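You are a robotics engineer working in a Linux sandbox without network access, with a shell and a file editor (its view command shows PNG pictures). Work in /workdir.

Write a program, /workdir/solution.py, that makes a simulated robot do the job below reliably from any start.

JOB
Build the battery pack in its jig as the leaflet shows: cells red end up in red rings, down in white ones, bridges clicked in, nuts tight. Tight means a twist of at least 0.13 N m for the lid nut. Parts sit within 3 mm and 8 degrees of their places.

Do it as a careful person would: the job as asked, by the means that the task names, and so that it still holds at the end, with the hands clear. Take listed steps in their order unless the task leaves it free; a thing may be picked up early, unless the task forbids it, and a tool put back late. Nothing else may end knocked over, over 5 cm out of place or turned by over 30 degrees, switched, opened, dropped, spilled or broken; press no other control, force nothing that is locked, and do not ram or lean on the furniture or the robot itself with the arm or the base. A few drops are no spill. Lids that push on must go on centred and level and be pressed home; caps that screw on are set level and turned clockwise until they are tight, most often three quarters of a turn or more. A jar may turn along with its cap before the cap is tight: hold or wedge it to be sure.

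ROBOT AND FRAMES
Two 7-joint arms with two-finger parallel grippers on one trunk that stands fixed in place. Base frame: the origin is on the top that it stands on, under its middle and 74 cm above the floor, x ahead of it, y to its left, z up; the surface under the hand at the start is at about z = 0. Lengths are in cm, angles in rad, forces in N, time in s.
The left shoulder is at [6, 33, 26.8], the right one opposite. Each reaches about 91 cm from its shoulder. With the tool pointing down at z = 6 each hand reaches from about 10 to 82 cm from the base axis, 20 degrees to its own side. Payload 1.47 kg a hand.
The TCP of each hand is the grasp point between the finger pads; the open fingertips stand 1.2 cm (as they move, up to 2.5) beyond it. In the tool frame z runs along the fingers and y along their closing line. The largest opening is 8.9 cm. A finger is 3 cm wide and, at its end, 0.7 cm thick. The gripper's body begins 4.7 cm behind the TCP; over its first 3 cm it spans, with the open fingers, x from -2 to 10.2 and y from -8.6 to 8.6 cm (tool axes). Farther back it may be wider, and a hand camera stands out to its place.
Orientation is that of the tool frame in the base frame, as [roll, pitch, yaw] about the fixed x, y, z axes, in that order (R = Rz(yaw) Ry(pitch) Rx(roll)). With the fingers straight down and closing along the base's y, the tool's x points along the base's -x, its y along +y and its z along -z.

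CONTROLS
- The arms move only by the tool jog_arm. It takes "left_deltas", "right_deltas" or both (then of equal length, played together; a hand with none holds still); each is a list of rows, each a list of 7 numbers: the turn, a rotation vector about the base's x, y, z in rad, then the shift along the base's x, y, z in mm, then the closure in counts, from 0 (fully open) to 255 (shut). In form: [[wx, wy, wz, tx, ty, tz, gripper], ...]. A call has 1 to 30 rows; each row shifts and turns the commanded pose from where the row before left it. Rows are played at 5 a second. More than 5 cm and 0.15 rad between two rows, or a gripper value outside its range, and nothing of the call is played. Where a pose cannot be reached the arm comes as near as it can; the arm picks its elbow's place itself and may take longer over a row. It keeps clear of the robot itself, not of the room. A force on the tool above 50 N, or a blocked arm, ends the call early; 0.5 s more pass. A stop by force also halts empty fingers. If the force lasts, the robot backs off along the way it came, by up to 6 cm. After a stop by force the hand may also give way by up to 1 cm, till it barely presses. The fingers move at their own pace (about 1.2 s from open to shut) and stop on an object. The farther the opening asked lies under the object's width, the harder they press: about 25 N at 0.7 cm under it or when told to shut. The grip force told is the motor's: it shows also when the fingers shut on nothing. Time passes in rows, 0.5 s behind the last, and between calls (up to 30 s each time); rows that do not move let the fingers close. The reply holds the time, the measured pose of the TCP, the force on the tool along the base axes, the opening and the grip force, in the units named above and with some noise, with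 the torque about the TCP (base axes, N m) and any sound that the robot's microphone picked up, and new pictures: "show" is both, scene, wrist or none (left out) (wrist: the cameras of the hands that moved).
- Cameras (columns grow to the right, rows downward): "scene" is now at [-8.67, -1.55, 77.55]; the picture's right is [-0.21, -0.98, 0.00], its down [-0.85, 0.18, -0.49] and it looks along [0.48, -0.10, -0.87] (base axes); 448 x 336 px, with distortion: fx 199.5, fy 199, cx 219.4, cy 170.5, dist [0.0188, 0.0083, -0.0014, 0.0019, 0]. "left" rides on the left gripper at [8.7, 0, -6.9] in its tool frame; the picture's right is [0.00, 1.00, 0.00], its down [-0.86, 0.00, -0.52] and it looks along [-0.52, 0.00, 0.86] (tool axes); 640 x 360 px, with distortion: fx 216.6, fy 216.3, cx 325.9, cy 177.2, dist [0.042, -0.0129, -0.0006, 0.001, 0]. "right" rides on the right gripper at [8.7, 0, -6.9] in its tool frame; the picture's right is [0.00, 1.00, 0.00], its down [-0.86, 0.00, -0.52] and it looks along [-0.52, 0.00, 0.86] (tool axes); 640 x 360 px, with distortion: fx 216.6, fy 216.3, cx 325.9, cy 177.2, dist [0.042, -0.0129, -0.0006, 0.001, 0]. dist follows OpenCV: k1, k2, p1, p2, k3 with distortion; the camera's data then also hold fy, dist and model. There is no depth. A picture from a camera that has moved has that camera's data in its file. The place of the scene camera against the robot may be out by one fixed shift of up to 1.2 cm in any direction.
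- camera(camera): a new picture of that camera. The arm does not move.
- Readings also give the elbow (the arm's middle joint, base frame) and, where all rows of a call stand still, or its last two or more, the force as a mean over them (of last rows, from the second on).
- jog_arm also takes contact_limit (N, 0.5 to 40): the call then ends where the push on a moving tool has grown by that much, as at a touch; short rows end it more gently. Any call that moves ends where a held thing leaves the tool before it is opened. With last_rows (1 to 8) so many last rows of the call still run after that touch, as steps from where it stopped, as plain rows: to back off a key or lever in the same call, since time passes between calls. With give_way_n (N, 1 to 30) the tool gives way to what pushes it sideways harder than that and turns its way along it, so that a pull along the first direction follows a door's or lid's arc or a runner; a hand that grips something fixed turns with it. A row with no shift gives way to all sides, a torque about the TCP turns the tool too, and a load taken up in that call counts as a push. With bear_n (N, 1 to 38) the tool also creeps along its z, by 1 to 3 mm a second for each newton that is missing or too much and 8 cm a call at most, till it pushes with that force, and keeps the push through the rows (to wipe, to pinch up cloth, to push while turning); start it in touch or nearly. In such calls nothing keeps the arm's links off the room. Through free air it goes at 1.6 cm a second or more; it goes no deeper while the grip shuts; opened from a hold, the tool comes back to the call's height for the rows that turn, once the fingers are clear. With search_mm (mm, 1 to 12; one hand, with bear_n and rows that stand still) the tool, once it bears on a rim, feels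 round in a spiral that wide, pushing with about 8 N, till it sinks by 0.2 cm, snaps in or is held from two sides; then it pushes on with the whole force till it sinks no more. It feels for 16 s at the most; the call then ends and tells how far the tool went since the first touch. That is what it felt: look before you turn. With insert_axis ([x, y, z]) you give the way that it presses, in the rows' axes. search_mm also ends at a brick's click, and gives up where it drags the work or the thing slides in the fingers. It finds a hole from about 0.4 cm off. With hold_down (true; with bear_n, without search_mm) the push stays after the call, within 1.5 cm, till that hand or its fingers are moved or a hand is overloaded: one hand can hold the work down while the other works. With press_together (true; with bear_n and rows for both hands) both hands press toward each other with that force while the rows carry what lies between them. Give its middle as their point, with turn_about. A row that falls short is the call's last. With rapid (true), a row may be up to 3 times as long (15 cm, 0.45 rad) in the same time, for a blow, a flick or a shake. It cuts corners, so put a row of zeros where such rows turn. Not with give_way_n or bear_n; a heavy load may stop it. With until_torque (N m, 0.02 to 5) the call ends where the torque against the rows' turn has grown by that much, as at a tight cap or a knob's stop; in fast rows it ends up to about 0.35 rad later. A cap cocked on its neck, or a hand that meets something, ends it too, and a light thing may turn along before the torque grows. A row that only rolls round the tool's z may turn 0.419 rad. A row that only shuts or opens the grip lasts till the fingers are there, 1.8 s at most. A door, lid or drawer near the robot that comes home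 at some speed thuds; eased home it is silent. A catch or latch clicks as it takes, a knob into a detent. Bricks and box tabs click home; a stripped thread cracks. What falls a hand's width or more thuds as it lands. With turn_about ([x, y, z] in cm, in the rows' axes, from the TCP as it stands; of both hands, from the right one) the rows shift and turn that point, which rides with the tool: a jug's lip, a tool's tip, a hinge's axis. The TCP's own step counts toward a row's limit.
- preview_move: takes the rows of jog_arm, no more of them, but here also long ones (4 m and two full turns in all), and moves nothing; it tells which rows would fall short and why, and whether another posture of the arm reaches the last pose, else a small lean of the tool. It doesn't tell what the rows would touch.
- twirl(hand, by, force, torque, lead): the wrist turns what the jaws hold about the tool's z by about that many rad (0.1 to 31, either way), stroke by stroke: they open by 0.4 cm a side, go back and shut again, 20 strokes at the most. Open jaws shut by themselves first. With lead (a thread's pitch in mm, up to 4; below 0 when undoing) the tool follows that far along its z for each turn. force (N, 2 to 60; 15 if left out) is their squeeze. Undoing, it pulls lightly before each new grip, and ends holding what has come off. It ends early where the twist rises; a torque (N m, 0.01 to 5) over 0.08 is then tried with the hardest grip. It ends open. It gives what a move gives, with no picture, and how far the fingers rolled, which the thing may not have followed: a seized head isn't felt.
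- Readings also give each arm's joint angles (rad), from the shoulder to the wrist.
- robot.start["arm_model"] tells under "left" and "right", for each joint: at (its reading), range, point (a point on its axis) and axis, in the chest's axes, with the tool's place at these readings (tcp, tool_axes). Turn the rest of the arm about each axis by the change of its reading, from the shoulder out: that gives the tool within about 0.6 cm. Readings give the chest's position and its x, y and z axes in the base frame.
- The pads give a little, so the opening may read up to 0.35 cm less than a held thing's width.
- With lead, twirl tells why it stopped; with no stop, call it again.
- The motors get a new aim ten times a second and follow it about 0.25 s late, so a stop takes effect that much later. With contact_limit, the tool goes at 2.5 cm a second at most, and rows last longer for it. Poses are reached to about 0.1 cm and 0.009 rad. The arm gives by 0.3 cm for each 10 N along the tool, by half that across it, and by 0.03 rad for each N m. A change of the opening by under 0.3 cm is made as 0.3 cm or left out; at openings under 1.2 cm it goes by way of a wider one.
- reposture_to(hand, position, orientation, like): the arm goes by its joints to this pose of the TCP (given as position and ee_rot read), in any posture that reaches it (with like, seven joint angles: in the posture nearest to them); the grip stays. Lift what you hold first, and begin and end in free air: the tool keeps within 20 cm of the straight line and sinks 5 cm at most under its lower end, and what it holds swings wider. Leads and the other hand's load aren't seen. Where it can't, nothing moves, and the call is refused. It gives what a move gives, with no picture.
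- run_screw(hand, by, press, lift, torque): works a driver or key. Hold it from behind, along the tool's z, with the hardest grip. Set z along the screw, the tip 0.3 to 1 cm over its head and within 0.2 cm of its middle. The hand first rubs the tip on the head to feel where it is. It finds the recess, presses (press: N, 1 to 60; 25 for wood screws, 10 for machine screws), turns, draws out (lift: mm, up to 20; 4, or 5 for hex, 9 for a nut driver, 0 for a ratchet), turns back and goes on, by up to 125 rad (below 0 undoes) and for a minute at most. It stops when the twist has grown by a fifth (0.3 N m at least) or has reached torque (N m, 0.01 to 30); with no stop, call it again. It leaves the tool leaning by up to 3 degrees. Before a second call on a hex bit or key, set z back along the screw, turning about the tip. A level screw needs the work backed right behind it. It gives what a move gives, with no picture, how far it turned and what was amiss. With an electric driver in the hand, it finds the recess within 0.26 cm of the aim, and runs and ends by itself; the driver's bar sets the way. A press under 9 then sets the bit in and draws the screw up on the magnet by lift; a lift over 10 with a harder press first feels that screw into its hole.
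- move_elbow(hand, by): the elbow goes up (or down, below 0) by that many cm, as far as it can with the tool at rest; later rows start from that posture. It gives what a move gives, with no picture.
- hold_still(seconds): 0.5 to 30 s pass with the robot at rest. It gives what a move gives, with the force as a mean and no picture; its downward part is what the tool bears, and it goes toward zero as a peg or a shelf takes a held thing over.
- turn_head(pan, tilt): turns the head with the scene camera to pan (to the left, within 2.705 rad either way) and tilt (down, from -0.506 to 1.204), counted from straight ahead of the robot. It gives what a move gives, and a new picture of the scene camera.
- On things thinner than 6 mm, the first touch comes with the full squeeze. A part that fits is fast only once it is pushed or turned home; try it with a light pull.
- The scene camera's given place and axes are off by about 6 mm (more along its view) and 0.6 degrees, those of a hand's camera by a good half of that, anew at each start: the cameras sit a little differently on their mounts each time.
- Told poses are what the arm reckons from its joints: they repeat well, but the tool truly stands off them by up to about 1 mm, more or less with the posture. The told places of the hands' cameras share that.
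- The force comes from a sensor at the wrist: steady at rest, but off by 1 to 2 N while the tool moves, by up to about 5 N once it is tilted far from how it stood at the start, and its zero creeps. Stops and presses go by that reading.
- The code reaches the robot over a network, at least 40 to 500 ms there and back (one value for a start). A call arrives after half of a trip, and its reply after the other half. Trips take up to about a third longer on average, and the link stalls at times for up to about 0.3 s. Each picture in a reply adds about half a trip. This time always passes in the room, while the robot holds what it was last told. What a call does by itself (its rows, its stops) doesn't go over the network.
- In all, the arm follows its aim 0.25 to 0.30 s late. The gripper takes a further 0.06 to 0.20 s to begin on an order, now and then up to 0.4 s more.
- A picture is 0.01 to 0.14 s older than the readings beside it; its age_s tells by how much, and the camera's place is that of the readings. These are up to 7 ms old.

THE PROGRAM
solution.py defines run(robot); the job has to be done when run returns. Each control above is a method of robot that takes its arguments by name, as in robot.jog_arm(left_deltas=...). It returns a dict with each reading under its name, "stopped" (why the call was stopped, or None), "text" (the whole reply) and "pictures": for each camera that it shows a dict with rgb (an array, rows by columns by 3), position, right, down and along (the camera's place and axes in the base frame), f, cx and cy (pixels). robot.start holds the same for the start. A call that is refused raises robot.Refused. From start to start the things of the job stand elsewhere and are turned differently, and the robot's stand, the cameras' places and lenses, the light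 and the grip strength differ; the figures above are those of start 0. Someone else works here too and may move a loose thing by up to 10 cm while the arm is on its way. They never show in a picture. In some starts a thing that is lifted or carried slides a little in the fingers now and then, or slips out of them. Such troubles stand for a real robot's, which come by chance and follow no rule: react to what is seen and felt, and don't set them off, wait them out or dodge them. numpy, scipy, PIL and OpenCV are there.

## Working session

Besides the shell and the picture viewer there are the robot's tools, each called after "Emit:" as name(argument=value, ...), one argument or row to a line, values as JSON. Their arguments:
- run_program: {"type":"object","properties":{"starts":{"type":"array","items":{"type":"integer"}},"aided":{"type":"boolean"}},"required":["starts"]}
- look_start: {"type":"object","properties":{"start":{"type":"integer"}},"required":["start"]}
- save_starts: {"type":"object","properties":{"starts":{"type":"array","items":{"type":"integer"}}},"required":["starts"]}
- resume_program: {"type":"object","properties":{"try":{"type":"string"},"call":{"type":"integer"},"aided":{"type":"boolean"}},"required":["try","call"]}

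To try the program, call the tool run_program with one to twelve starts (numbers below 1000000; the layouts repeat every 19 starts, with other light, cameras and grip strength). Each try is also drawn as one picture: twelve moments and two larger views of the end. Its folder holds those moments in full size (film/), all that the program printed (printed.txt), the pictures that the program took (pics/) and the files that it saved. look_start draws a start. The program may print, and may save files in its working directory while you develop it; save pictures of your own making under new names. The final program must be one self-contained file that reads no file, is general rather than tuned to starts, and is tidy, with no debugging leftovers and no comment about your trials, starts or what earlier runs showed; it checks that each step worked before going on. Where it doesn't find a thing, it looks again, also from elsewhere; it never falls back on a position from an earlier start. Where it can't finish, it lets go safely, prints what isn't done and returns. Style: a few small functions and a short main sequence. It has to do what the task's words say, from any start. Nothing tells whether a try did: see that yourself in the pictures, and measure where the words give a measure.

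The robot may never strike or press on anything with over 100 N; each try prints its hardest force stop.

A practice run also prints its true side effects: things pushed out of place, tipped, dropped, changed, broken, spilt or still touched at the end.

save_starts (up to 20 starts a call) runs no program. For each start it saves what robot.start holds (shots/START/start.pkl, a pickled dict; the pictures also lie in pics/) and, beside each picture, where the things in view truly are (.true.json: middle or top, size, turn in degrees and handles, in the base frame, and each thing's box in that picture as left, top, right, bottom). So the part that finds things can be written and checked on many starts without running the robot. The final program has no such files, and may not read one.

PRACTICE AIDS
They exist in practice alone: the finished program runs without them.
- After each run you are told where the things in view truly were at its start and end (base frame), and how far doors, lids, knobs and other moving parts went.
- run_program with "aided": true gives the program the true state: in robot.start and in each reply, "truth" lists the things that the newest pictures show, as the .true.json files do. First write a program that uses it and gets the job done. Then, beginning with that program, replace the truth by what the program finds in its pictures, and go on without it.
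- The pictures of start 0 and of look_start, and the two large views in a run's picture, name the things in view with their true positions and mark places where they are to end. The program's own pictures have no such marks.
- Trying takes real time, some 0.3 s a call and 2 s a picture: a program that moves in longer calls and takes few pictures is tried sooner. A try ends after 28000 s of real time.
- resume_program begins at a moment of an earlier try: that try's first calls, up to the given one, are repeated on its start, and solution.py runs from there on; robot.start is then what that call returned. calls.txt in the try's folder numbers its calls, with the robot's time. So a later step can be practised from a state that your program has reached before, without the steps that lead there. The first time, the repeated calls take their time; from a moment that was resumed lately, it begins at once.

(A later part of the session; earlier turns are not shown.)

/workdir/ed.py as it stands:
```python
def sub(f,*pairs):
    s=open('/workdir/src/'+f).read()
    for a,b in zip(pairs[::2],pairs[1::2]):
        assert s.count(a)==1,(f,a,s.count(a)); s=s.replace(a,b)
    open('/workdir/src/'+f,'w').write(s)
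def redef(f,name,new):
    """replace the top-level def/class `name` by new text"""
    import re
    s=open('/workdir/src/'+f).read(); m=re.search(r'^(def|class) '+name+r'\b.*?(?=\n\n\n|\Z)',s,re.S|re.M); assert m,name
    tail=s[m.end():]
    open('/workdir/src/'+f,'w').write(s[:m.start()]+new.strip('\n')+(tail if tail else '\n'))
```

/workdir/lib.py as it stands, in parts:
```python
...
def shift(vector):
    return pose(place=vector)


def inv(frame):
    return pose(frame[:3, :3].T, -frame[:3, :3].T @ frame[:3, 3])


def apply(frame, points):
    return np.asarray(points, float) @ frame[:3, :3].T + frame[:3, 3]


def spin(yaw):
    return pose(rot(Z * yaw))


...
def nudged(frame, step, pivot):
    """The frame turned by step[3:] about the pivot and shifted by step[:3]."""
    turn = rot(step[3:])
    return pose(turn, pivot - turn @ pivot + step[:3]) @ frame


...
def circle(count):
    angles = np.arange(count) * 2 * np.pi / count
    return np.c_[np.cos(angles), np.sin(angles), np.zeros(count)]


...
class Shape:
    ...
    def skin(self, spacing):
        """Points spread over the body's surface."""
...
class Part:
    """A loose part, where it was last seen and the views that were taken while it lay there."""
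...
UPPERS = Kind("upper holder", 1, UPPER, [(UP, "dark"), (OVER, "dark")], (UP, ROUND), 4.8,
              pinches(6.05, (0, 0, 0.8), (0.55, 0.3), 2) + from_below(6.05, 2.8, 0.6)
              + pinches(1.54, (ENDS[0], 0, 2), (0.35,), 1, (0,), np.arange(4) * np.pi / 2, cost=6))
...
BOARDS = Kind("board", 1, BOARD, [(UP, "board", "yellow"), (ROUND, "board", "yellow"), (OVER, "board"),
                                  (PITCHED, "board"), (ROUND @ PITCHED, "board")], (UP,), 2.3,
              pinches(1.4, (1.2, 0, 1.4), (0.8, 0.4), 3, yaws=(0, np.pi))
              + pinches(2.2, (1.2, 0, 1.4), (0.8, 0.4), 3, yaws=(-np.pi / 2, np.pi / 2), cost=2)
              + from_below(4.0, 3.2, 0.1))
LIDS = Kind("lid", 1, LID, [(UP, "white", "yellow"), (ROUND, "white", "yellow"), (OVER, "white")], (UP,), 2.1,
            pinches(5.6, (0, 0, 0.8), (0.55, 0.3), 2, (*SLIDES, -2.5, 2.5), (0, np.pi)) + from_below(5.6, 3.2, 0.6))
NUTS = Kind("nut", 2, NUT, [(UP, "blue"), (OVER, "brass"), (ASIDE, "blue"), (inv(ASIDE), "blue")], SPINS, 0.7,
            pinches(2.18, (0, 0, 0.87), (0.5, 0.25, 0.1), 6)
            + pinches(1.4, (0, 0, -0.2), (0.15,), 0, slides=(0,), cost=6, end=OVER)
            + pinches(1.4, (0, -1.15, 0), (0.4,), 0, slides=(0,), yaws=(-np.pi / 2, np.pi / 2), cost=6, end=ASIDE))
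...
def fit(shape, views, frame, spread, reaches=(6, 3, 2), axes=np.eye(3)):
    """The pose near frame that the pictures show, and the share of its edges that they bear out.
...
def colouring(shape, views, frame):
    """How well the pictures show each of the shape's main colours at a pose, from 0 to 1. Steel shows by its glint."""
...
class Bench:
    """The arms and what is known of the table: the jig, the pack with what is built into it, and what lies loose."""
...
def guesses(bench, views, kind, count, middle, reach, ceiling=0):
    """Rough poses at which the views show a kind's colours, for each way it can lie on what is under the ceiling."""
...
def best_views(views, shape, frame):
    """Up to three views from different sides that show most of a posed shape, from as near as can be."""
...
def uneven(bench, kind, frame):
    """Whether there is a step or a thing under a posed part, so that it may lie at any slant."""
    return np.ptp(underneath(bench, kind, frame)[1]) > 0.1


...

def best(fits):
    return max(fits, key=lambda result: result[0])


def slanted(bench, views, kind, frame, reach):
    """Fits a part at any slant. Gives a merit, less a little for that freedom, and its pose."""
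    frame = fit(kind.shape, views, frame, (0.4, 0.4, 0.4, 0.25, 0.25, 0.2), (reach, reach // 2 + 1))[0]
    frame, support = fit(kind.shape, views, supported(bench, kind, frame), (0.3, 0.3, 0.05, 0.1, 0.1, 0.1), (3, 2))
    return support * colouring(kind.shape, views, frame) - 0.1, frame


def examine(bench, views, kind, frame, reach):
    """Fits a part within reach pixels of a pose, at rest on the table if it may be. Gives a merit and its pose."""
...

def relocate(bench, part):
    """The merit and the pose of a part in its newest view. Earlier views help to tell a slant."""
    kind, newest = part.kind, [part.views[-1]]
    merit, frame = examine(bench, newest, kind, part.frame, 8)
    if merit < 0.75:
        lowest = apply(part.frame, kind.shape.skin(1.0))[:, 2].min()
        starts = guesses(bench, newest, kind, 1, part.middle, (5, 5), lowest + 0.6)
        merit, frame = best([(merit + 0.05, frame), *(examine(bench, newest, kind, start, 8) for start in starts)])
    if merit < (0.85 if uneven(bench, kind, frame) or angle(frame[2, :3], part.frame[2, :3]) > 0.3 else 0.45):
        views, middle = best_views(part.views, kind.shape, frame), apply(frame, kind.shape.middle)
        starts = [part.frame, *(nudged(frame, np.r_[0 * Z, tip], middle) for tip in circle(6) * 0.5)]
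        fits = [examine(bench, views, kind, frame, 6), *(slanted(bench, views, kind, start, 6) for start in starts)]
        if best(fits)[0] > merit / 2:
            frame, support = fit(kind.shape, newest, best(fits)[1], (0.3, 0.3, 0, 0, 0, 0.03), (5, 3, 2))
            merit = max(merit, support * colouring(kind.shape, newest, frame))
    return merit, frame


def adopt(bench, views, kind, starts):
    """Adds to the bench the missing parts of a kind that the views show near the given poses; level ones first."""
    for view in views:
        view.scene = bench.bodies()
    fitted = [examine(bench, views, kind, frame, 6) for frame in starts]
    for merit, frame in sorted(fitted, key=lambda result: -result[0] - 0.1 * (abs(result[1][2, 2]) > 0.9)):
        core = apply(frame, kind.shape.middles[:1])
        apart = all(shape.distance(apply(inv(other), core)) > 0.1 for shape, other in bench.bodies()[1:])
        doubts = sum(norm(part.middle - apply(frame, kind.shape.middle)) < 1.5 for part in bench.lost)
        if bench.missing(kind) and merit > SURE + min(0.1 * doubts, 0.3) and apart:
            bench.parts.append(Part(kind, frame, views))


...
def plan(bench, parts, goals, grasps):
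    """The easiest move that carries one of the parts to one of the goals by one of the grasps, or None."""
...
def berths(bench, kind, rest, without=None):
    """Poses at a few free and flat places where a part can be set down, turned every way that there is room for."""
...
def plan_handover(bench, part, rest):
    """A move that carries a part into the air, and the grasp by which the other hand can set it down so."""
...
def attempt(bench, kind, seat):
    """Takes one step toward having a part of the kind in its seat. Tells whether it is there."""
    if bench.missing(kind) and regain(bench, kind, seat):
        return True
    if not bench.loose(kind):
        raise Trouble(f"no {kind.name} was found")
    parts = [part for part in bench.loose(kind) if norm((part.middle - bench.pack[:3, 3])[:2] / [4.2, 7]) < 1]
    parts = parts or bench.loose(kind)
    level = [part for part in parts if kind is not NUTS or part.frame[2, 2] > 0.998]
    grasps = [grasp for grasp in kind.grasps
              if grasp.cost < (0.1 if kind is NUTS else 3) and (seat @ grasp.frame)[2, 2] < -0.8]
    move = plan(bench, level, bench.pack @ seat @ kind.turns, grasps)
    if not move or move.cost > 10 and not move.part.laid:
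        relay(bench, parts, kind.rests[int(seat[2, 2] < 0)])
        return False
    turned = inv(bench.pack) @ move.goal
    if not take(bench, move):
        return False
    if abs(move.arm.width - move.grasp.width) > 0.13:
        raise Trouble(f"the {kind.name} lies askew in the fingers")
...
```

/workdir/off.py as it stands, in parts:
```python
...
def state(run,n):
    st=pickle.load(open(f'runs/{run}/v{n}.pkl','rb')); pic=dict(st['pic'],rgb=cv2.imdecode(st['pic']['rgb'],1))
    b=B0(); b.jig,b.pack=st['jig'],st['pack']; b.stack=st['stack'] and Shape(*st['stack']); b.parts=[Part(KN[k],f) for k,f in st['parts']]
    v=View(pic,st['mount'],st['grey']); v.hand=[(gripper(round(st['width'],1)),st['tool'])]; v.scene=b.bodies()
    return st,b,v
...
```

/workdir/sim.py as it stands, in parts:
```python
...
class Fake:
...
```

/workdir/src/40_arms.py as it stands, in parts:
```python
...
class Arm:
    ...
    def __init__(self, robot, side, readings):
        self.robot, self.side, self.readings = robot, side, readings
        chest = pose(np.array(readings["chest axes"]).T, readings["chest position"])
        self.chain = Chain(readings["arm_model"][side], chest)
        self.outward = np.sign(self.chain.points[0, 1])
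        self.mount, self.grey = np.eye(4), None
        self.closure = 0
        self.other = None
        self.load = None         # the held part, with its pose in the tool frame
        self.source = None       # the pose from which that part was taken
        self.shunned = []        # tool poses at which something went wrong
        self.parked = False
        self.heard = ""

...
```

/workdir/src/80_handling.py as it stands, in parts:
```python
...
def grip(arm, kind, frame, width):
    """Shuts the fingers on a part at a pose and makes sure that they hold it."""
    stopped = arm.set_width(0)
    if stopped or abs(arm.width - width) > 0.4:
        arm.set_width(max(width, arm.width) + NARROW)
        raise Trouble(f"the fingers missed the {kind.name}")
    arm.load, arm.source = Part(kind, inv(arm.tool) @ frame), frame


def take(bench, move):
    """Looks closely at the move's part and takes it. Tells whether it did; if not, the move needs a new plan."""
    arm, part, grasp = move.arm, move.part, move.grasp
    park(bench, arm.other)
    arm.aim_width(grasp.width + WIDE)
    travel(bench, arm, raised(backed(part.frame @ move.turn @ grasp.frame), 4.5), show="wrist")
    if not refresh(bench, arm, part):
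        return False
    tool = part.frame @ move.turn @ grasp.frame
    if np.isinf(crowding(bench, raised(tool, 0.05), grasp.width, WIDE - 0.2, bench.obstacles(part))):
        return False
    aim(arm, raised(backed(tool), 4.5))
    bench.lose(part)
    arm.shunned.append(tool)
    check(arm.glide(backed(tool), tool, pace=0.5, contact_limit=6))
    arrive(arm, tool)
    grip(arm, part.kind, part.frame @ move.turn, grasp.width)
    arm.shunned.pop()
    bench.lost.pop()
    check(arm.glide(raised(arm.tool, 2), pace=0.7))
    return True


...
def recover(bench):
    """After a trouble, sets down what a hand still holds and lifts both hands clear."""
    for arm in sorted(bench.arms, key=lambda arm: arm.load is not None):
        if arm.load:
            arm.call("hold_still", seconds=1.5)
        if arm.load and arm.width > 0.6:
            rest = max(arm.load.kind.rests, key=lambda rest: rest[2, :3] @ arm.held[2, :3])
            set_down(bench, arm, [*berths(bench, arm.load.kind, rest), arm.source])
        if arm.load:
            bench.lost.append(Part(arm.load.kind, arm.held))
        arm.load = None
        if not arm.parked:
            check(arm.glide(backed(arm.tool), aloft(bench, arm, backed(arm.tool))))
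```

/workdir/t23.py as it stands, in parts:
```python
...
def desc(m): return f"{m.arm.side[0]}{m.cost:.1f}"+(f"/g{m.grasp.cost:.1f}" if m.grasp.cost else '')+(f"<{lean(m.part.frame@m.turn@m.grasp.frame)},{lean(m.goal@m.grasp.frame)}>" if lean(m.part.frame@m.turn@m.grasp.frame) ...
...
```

```bash
cd /workdir && cat > /tmp/e.py <<'E'
from ed import *
redef('60_finding.py','relocate','''def relocate(bench, part):
    """The merit and the pose of a part in its newest view. Earlier views help to tell a slant."""
    kind, newest = part.kind, [part.views[-1]]
    merit, frame = examine(bench, newest, kind, part.frame, 8)
    fits = [(merit + 0.05, frame)]
    if merit < 0.75 or not level(frame):
        lowest = apply(part.frame, kind.shape.skin(1.0))[:, 2].min()
        starts = guesses(bench, newest, kind, 1, part.middle, (5, 5), lowest + 0.6)
        fits += [examine(bench, newest, kind, start, 8) for start in starts]
    merit, frame = best(fits)
    if merit < (0.85 if uneven(bench, kind, frame) else 0.6) or not (level(frame) and level(part.frame)):
        views, middle = best_views(part.views, kind.shape, frame), apply(frame, kind.shape.middle)
        tipped = [part.frame, *(nudged(frame, np.r_[0 * Z, tip], middle) for tip in circle(6) * 0.5)]
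        fits = [*(examine(bench, views, kind, start, 6) for worth, start in fits if worth > merit / 3),
                *(slanted(bench, views, kind, start, 6) for start in tipped)]
        if best(fits)[0] > merit / 2:
            frame, support = fit(kind.shape, newest, best(fits)[1], (0.3, 0.3, 0, 0, 0, 0.03), (5, 3, 2))
            merit = max(merit, support * colouring(kind.shape, newest, frame))
    return merit, frame
''')
sub('60_finding.py',"0.1 * (abs(result[1][2, 2]) > 0.9)","0.1 * level(result[1])","def best(fits):","""def level(frame):
    return abs(frame[2, 2]) > 0.95


def best(fits):""")
sub('90_building.py',"    level = [part for part in parts if kind is not NUTS or part.frame[2, 2] > 0.998]","    ready = [part for part in parts if kind is not NUTS or part.frame[2, 2] > 0.998]","plan(bench, level,","plan(bench, ready,")
E
PYTHONPATH=. python3 /tmp/e.py && ./build.sh; grep -n "level" lib.py | grep -v '"""' | cut -c1-130; export OMP_NUM_THREADS=1; sed -i 's/^odd=\[o for o in L if \(.*\)\]; L=/odd=[o for o in L if \1 or o[0] in ("021_start125","021_start1031") and o[2]=="bridge"]; L=/' t45.py; (python3 t45.py 0/2 bridge > /tmp/t45a.txt 2>&1 & python3 t45.py 1/2 bridge > /tmp/t45b.txt 2>&1; wait); cat /tmp/t45a.txt /tmp/t45b.txt
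```

```text
167:            levels = [(high, facing | (eye[2] > high)), (low, facing | (eye[2] < low))][:1 + (high - low > 0.03)]
168:            lines = [(points[seen] + Z * level, tangents[seen]) for level, seen in levels]
198:            found += [ring + Z * level for level in np.linspace(low, high, int((high - low) / spacing) + 2)]
200:                found += [(ring - [x, y, 0]) * scale + [x, y, level] for level in (low, high)]
290:def from_below(width, along, level):
293:            for grasp in pinches(width, (x, 0, -level), (0.5, 0.2), 2, (0,), (0, np.pi), cost=6, end=OVER)]
447:                points = apply(inv(self.camera) @ frame, np.vstack([ring + Z * level for level in dims[5:]]))
1111:def level(frame):
1142:    if merit < 0.75 or not level(frame):
1147:    if merit < (0.85 if uneven(bench, kind, frame) else 0.6) or not (level(frame) and level(part.frame)):
1163:    for merit, frame in sorted(fitted, key=lambda result: -result[0] - 0.1 * level(result[1])):
021_start118:142 bridge true 41 old 34 was 48 now t53 m0.83 d0.09 views 16
021_start118:153 bridge true 90 old 48 was 90 now t69 m0.69 d0.35 views 1
bridge 70 median [0.809 0.    0.126 4.954] 90% [0.902 4.507 0.278 6.712]
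015_start61:143 bridge true 41 old 17 was 26 now t13 m0.82 d0.35 views 16
015_start61:147 bridge true 41 old 16 was 13 now t13 m0.81 d0.36 views 16
019_start1020:264 bridge true 154 old 174 was 163 now t174 m0.73 d0.58 views 10
020_start1011:275 bridge true 47 old 0 was 90 now t0 m0.58 d0.23 views 12
020_start1011:283 bridge true 47 old 0 was 90 now t0 m0.57 d0.22 views 16
020_start1019:282 bridge true 90 old 90 was 73 now t69 m0.75 d0.24 views 5
018_start85:108 bridge true 0 old 0 was 0 now t0 m0.05 d0.06 views 16
bridge 70 median [0.799 0.    0.136 2.463] 90% [0.912 7.205 0.295 6.971]
```

```bash
cd /workdir && sed -i 's/\blevel(/is_level(/g' src/60_finding.py && ./build.sh && cat > /tmp/a.py <<'E'
import sys; sys.path.insert(0,'/workdir')
from t23 import *
from off import state
for run,n,new in (('021_start1031',128,shift([37.43,13.92,.8])@spin(np.radians(136.3))@UPPERS.rests[0]),('021_start1032',99,shift([23.59,-8.42,.8])@spin(np.radians(117.3))@UPPERS.rests[1])):
    b=Bench(Fake(5)); st,b0,v=state(run,n); b.jig,b.pack,b.stack,b.parts=b0.jig,b0.pack,b0.stack,b0.parts; p=Part(UPPERS,new); b.parts.append(p)
    for k in (UPPERS,LIDS,BOARDS,NUTS):
        t=time.time(); G=berths(b,k,k.rests[0],p); print(k.name,len(G),np.unique(np.array([apply(g,k.shape.middle) for g in G]).round(1),axis=0).tolist(),round(time.time()-t,1))
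    G=berths(b,UPPERS,UPPERS.rests[0],p); m=plan(b,[p],G,UPPERS.grasps); print(m and desc(m)); m,g=plan_handover(b,p,UPPERS.rests[0]); print(m and desc(m))
E
export OMP_NUM_THREADS=1; python3 /tmp/a.py; python3 t50.py | sed 's/ cal[lr]:[A-Za-z0-9]*//g; s/ [a-z]*[TP][lr]:Rw[0-9]t[0-9]*//g'
```

```text
upper holder 6 [[17.1, 2.5, 1.2], [20.1, 23.5, 1.2], [41.1, 8.5, 2.0]] 0.8
lid 6 [[17.1, 5.5, 0.7], [20.1, 23.5, 0.7], [41.1, 8.5, 1.5]] 0.7
board 8 [[21.6, 23.5, 1.1], [30.6, 23.5, 1.1], [42.6, 8.5, 1.9]] 0.7
nut 36 [[30.6, 23.5, 0.6], [41.1, 17.5, 1.4], [42.6, 5.5, 1.4]] 0.2
r6.5/g6.0
None
upper holder 6 [[20.0, 23.6, 1.2], [26.1, -27.4, 2.0], [41.0, 8.7, 2.0]] 0.9
lid 6 [[20.0, 23.6, 0.7], [26.1, -27.4, 1.5], [41.0, 8.7, 1.5]] 0.8
board 6 [[30.5, 23.6, 1.1], [39.5, 23.6, 1.1], [42.5, 8.7, 1.9]] 0.8
nut 36 [[30.5, 23.6, 0.6], [42.5, 2.7, 1.4], [42.5, 14.7, 1.4]] 0.3
None
l10.6/g6.0<0,90>
0 real 14s robot 262s [RELAY bridge 4.4]
1 real 14s robot 279s
2 real 19s robot 331s [HAND cell 10.3] taker [] 0
3 real 26s robot 351s [HAND cell 10.8] taker [] 0 [RELAY bridge 6.8] [RELAY nut 3.9]
5 real 12s robot 251s
4 real 29s robot 344s [RELAY bridge 7.5] [RELAY bridge 4.2] [RELAY nut 3.4]
6 real 15s robot 287s [RELAY bridge 5.9]
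7 real 14s robot 254s
8 real 27s robot 313s [RELAY bridge 6.6] [RELAY nut 4.6]
9 real 25s robot 371s [RELAY bridge 9.2] [RELAY nut 10.8]
11 real 17s robot 303s
10 real 26s robot 330s [RELAY bridge 10.6] [RELAY bridge 9.3]
13 real 16s robot 286s
12 real 20s robot 291s [RELAY bridge 7.5]
14 real 11s robot 261s
15 real 18s robot 319s [RELAY nut 3.6] [RELAY nut 6.9]
16 real 24s robot 327s [HAND bridge 9.4] taker [] 0
17 real 20s robot 308s [HAND bridge 14.1] taker [] 0 [RELAY nut 3.5]
18 real 21s robot 302s [RELAY bridge 3.9] [HAND bridge 5.7] taker [] 0
```

```bash
cd /workdir && cat > /tmp/e.py <<'E'
from ed import *
sub('40_arms.py',"        self.source = None       # the pose from which that part was taken","        self.sources = []        # poses on the table to which that part can be taken back")
sub('80_handling.py',"    arm.load, arm.source = Part(kind, inv(arm.tool) @ frame), frame","    arm.load, arm.sources = Part(kind, inv(arm.tool) @ frame), []",
"    arm.shunned.pop()\n    bench.lost.pop()\n","    arm.sources.append(arm.held)\n    arm.shunned.pop()\n    bench.lost.pop()\n","rest), arm.source])","rest), *arm.sources])")
E
PYTHONPATH=. python3 /tmp/e.py && ./build.sh dev 0 && rm -rf src_022 && cp -r src src_022
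```

```text
(no output)
```

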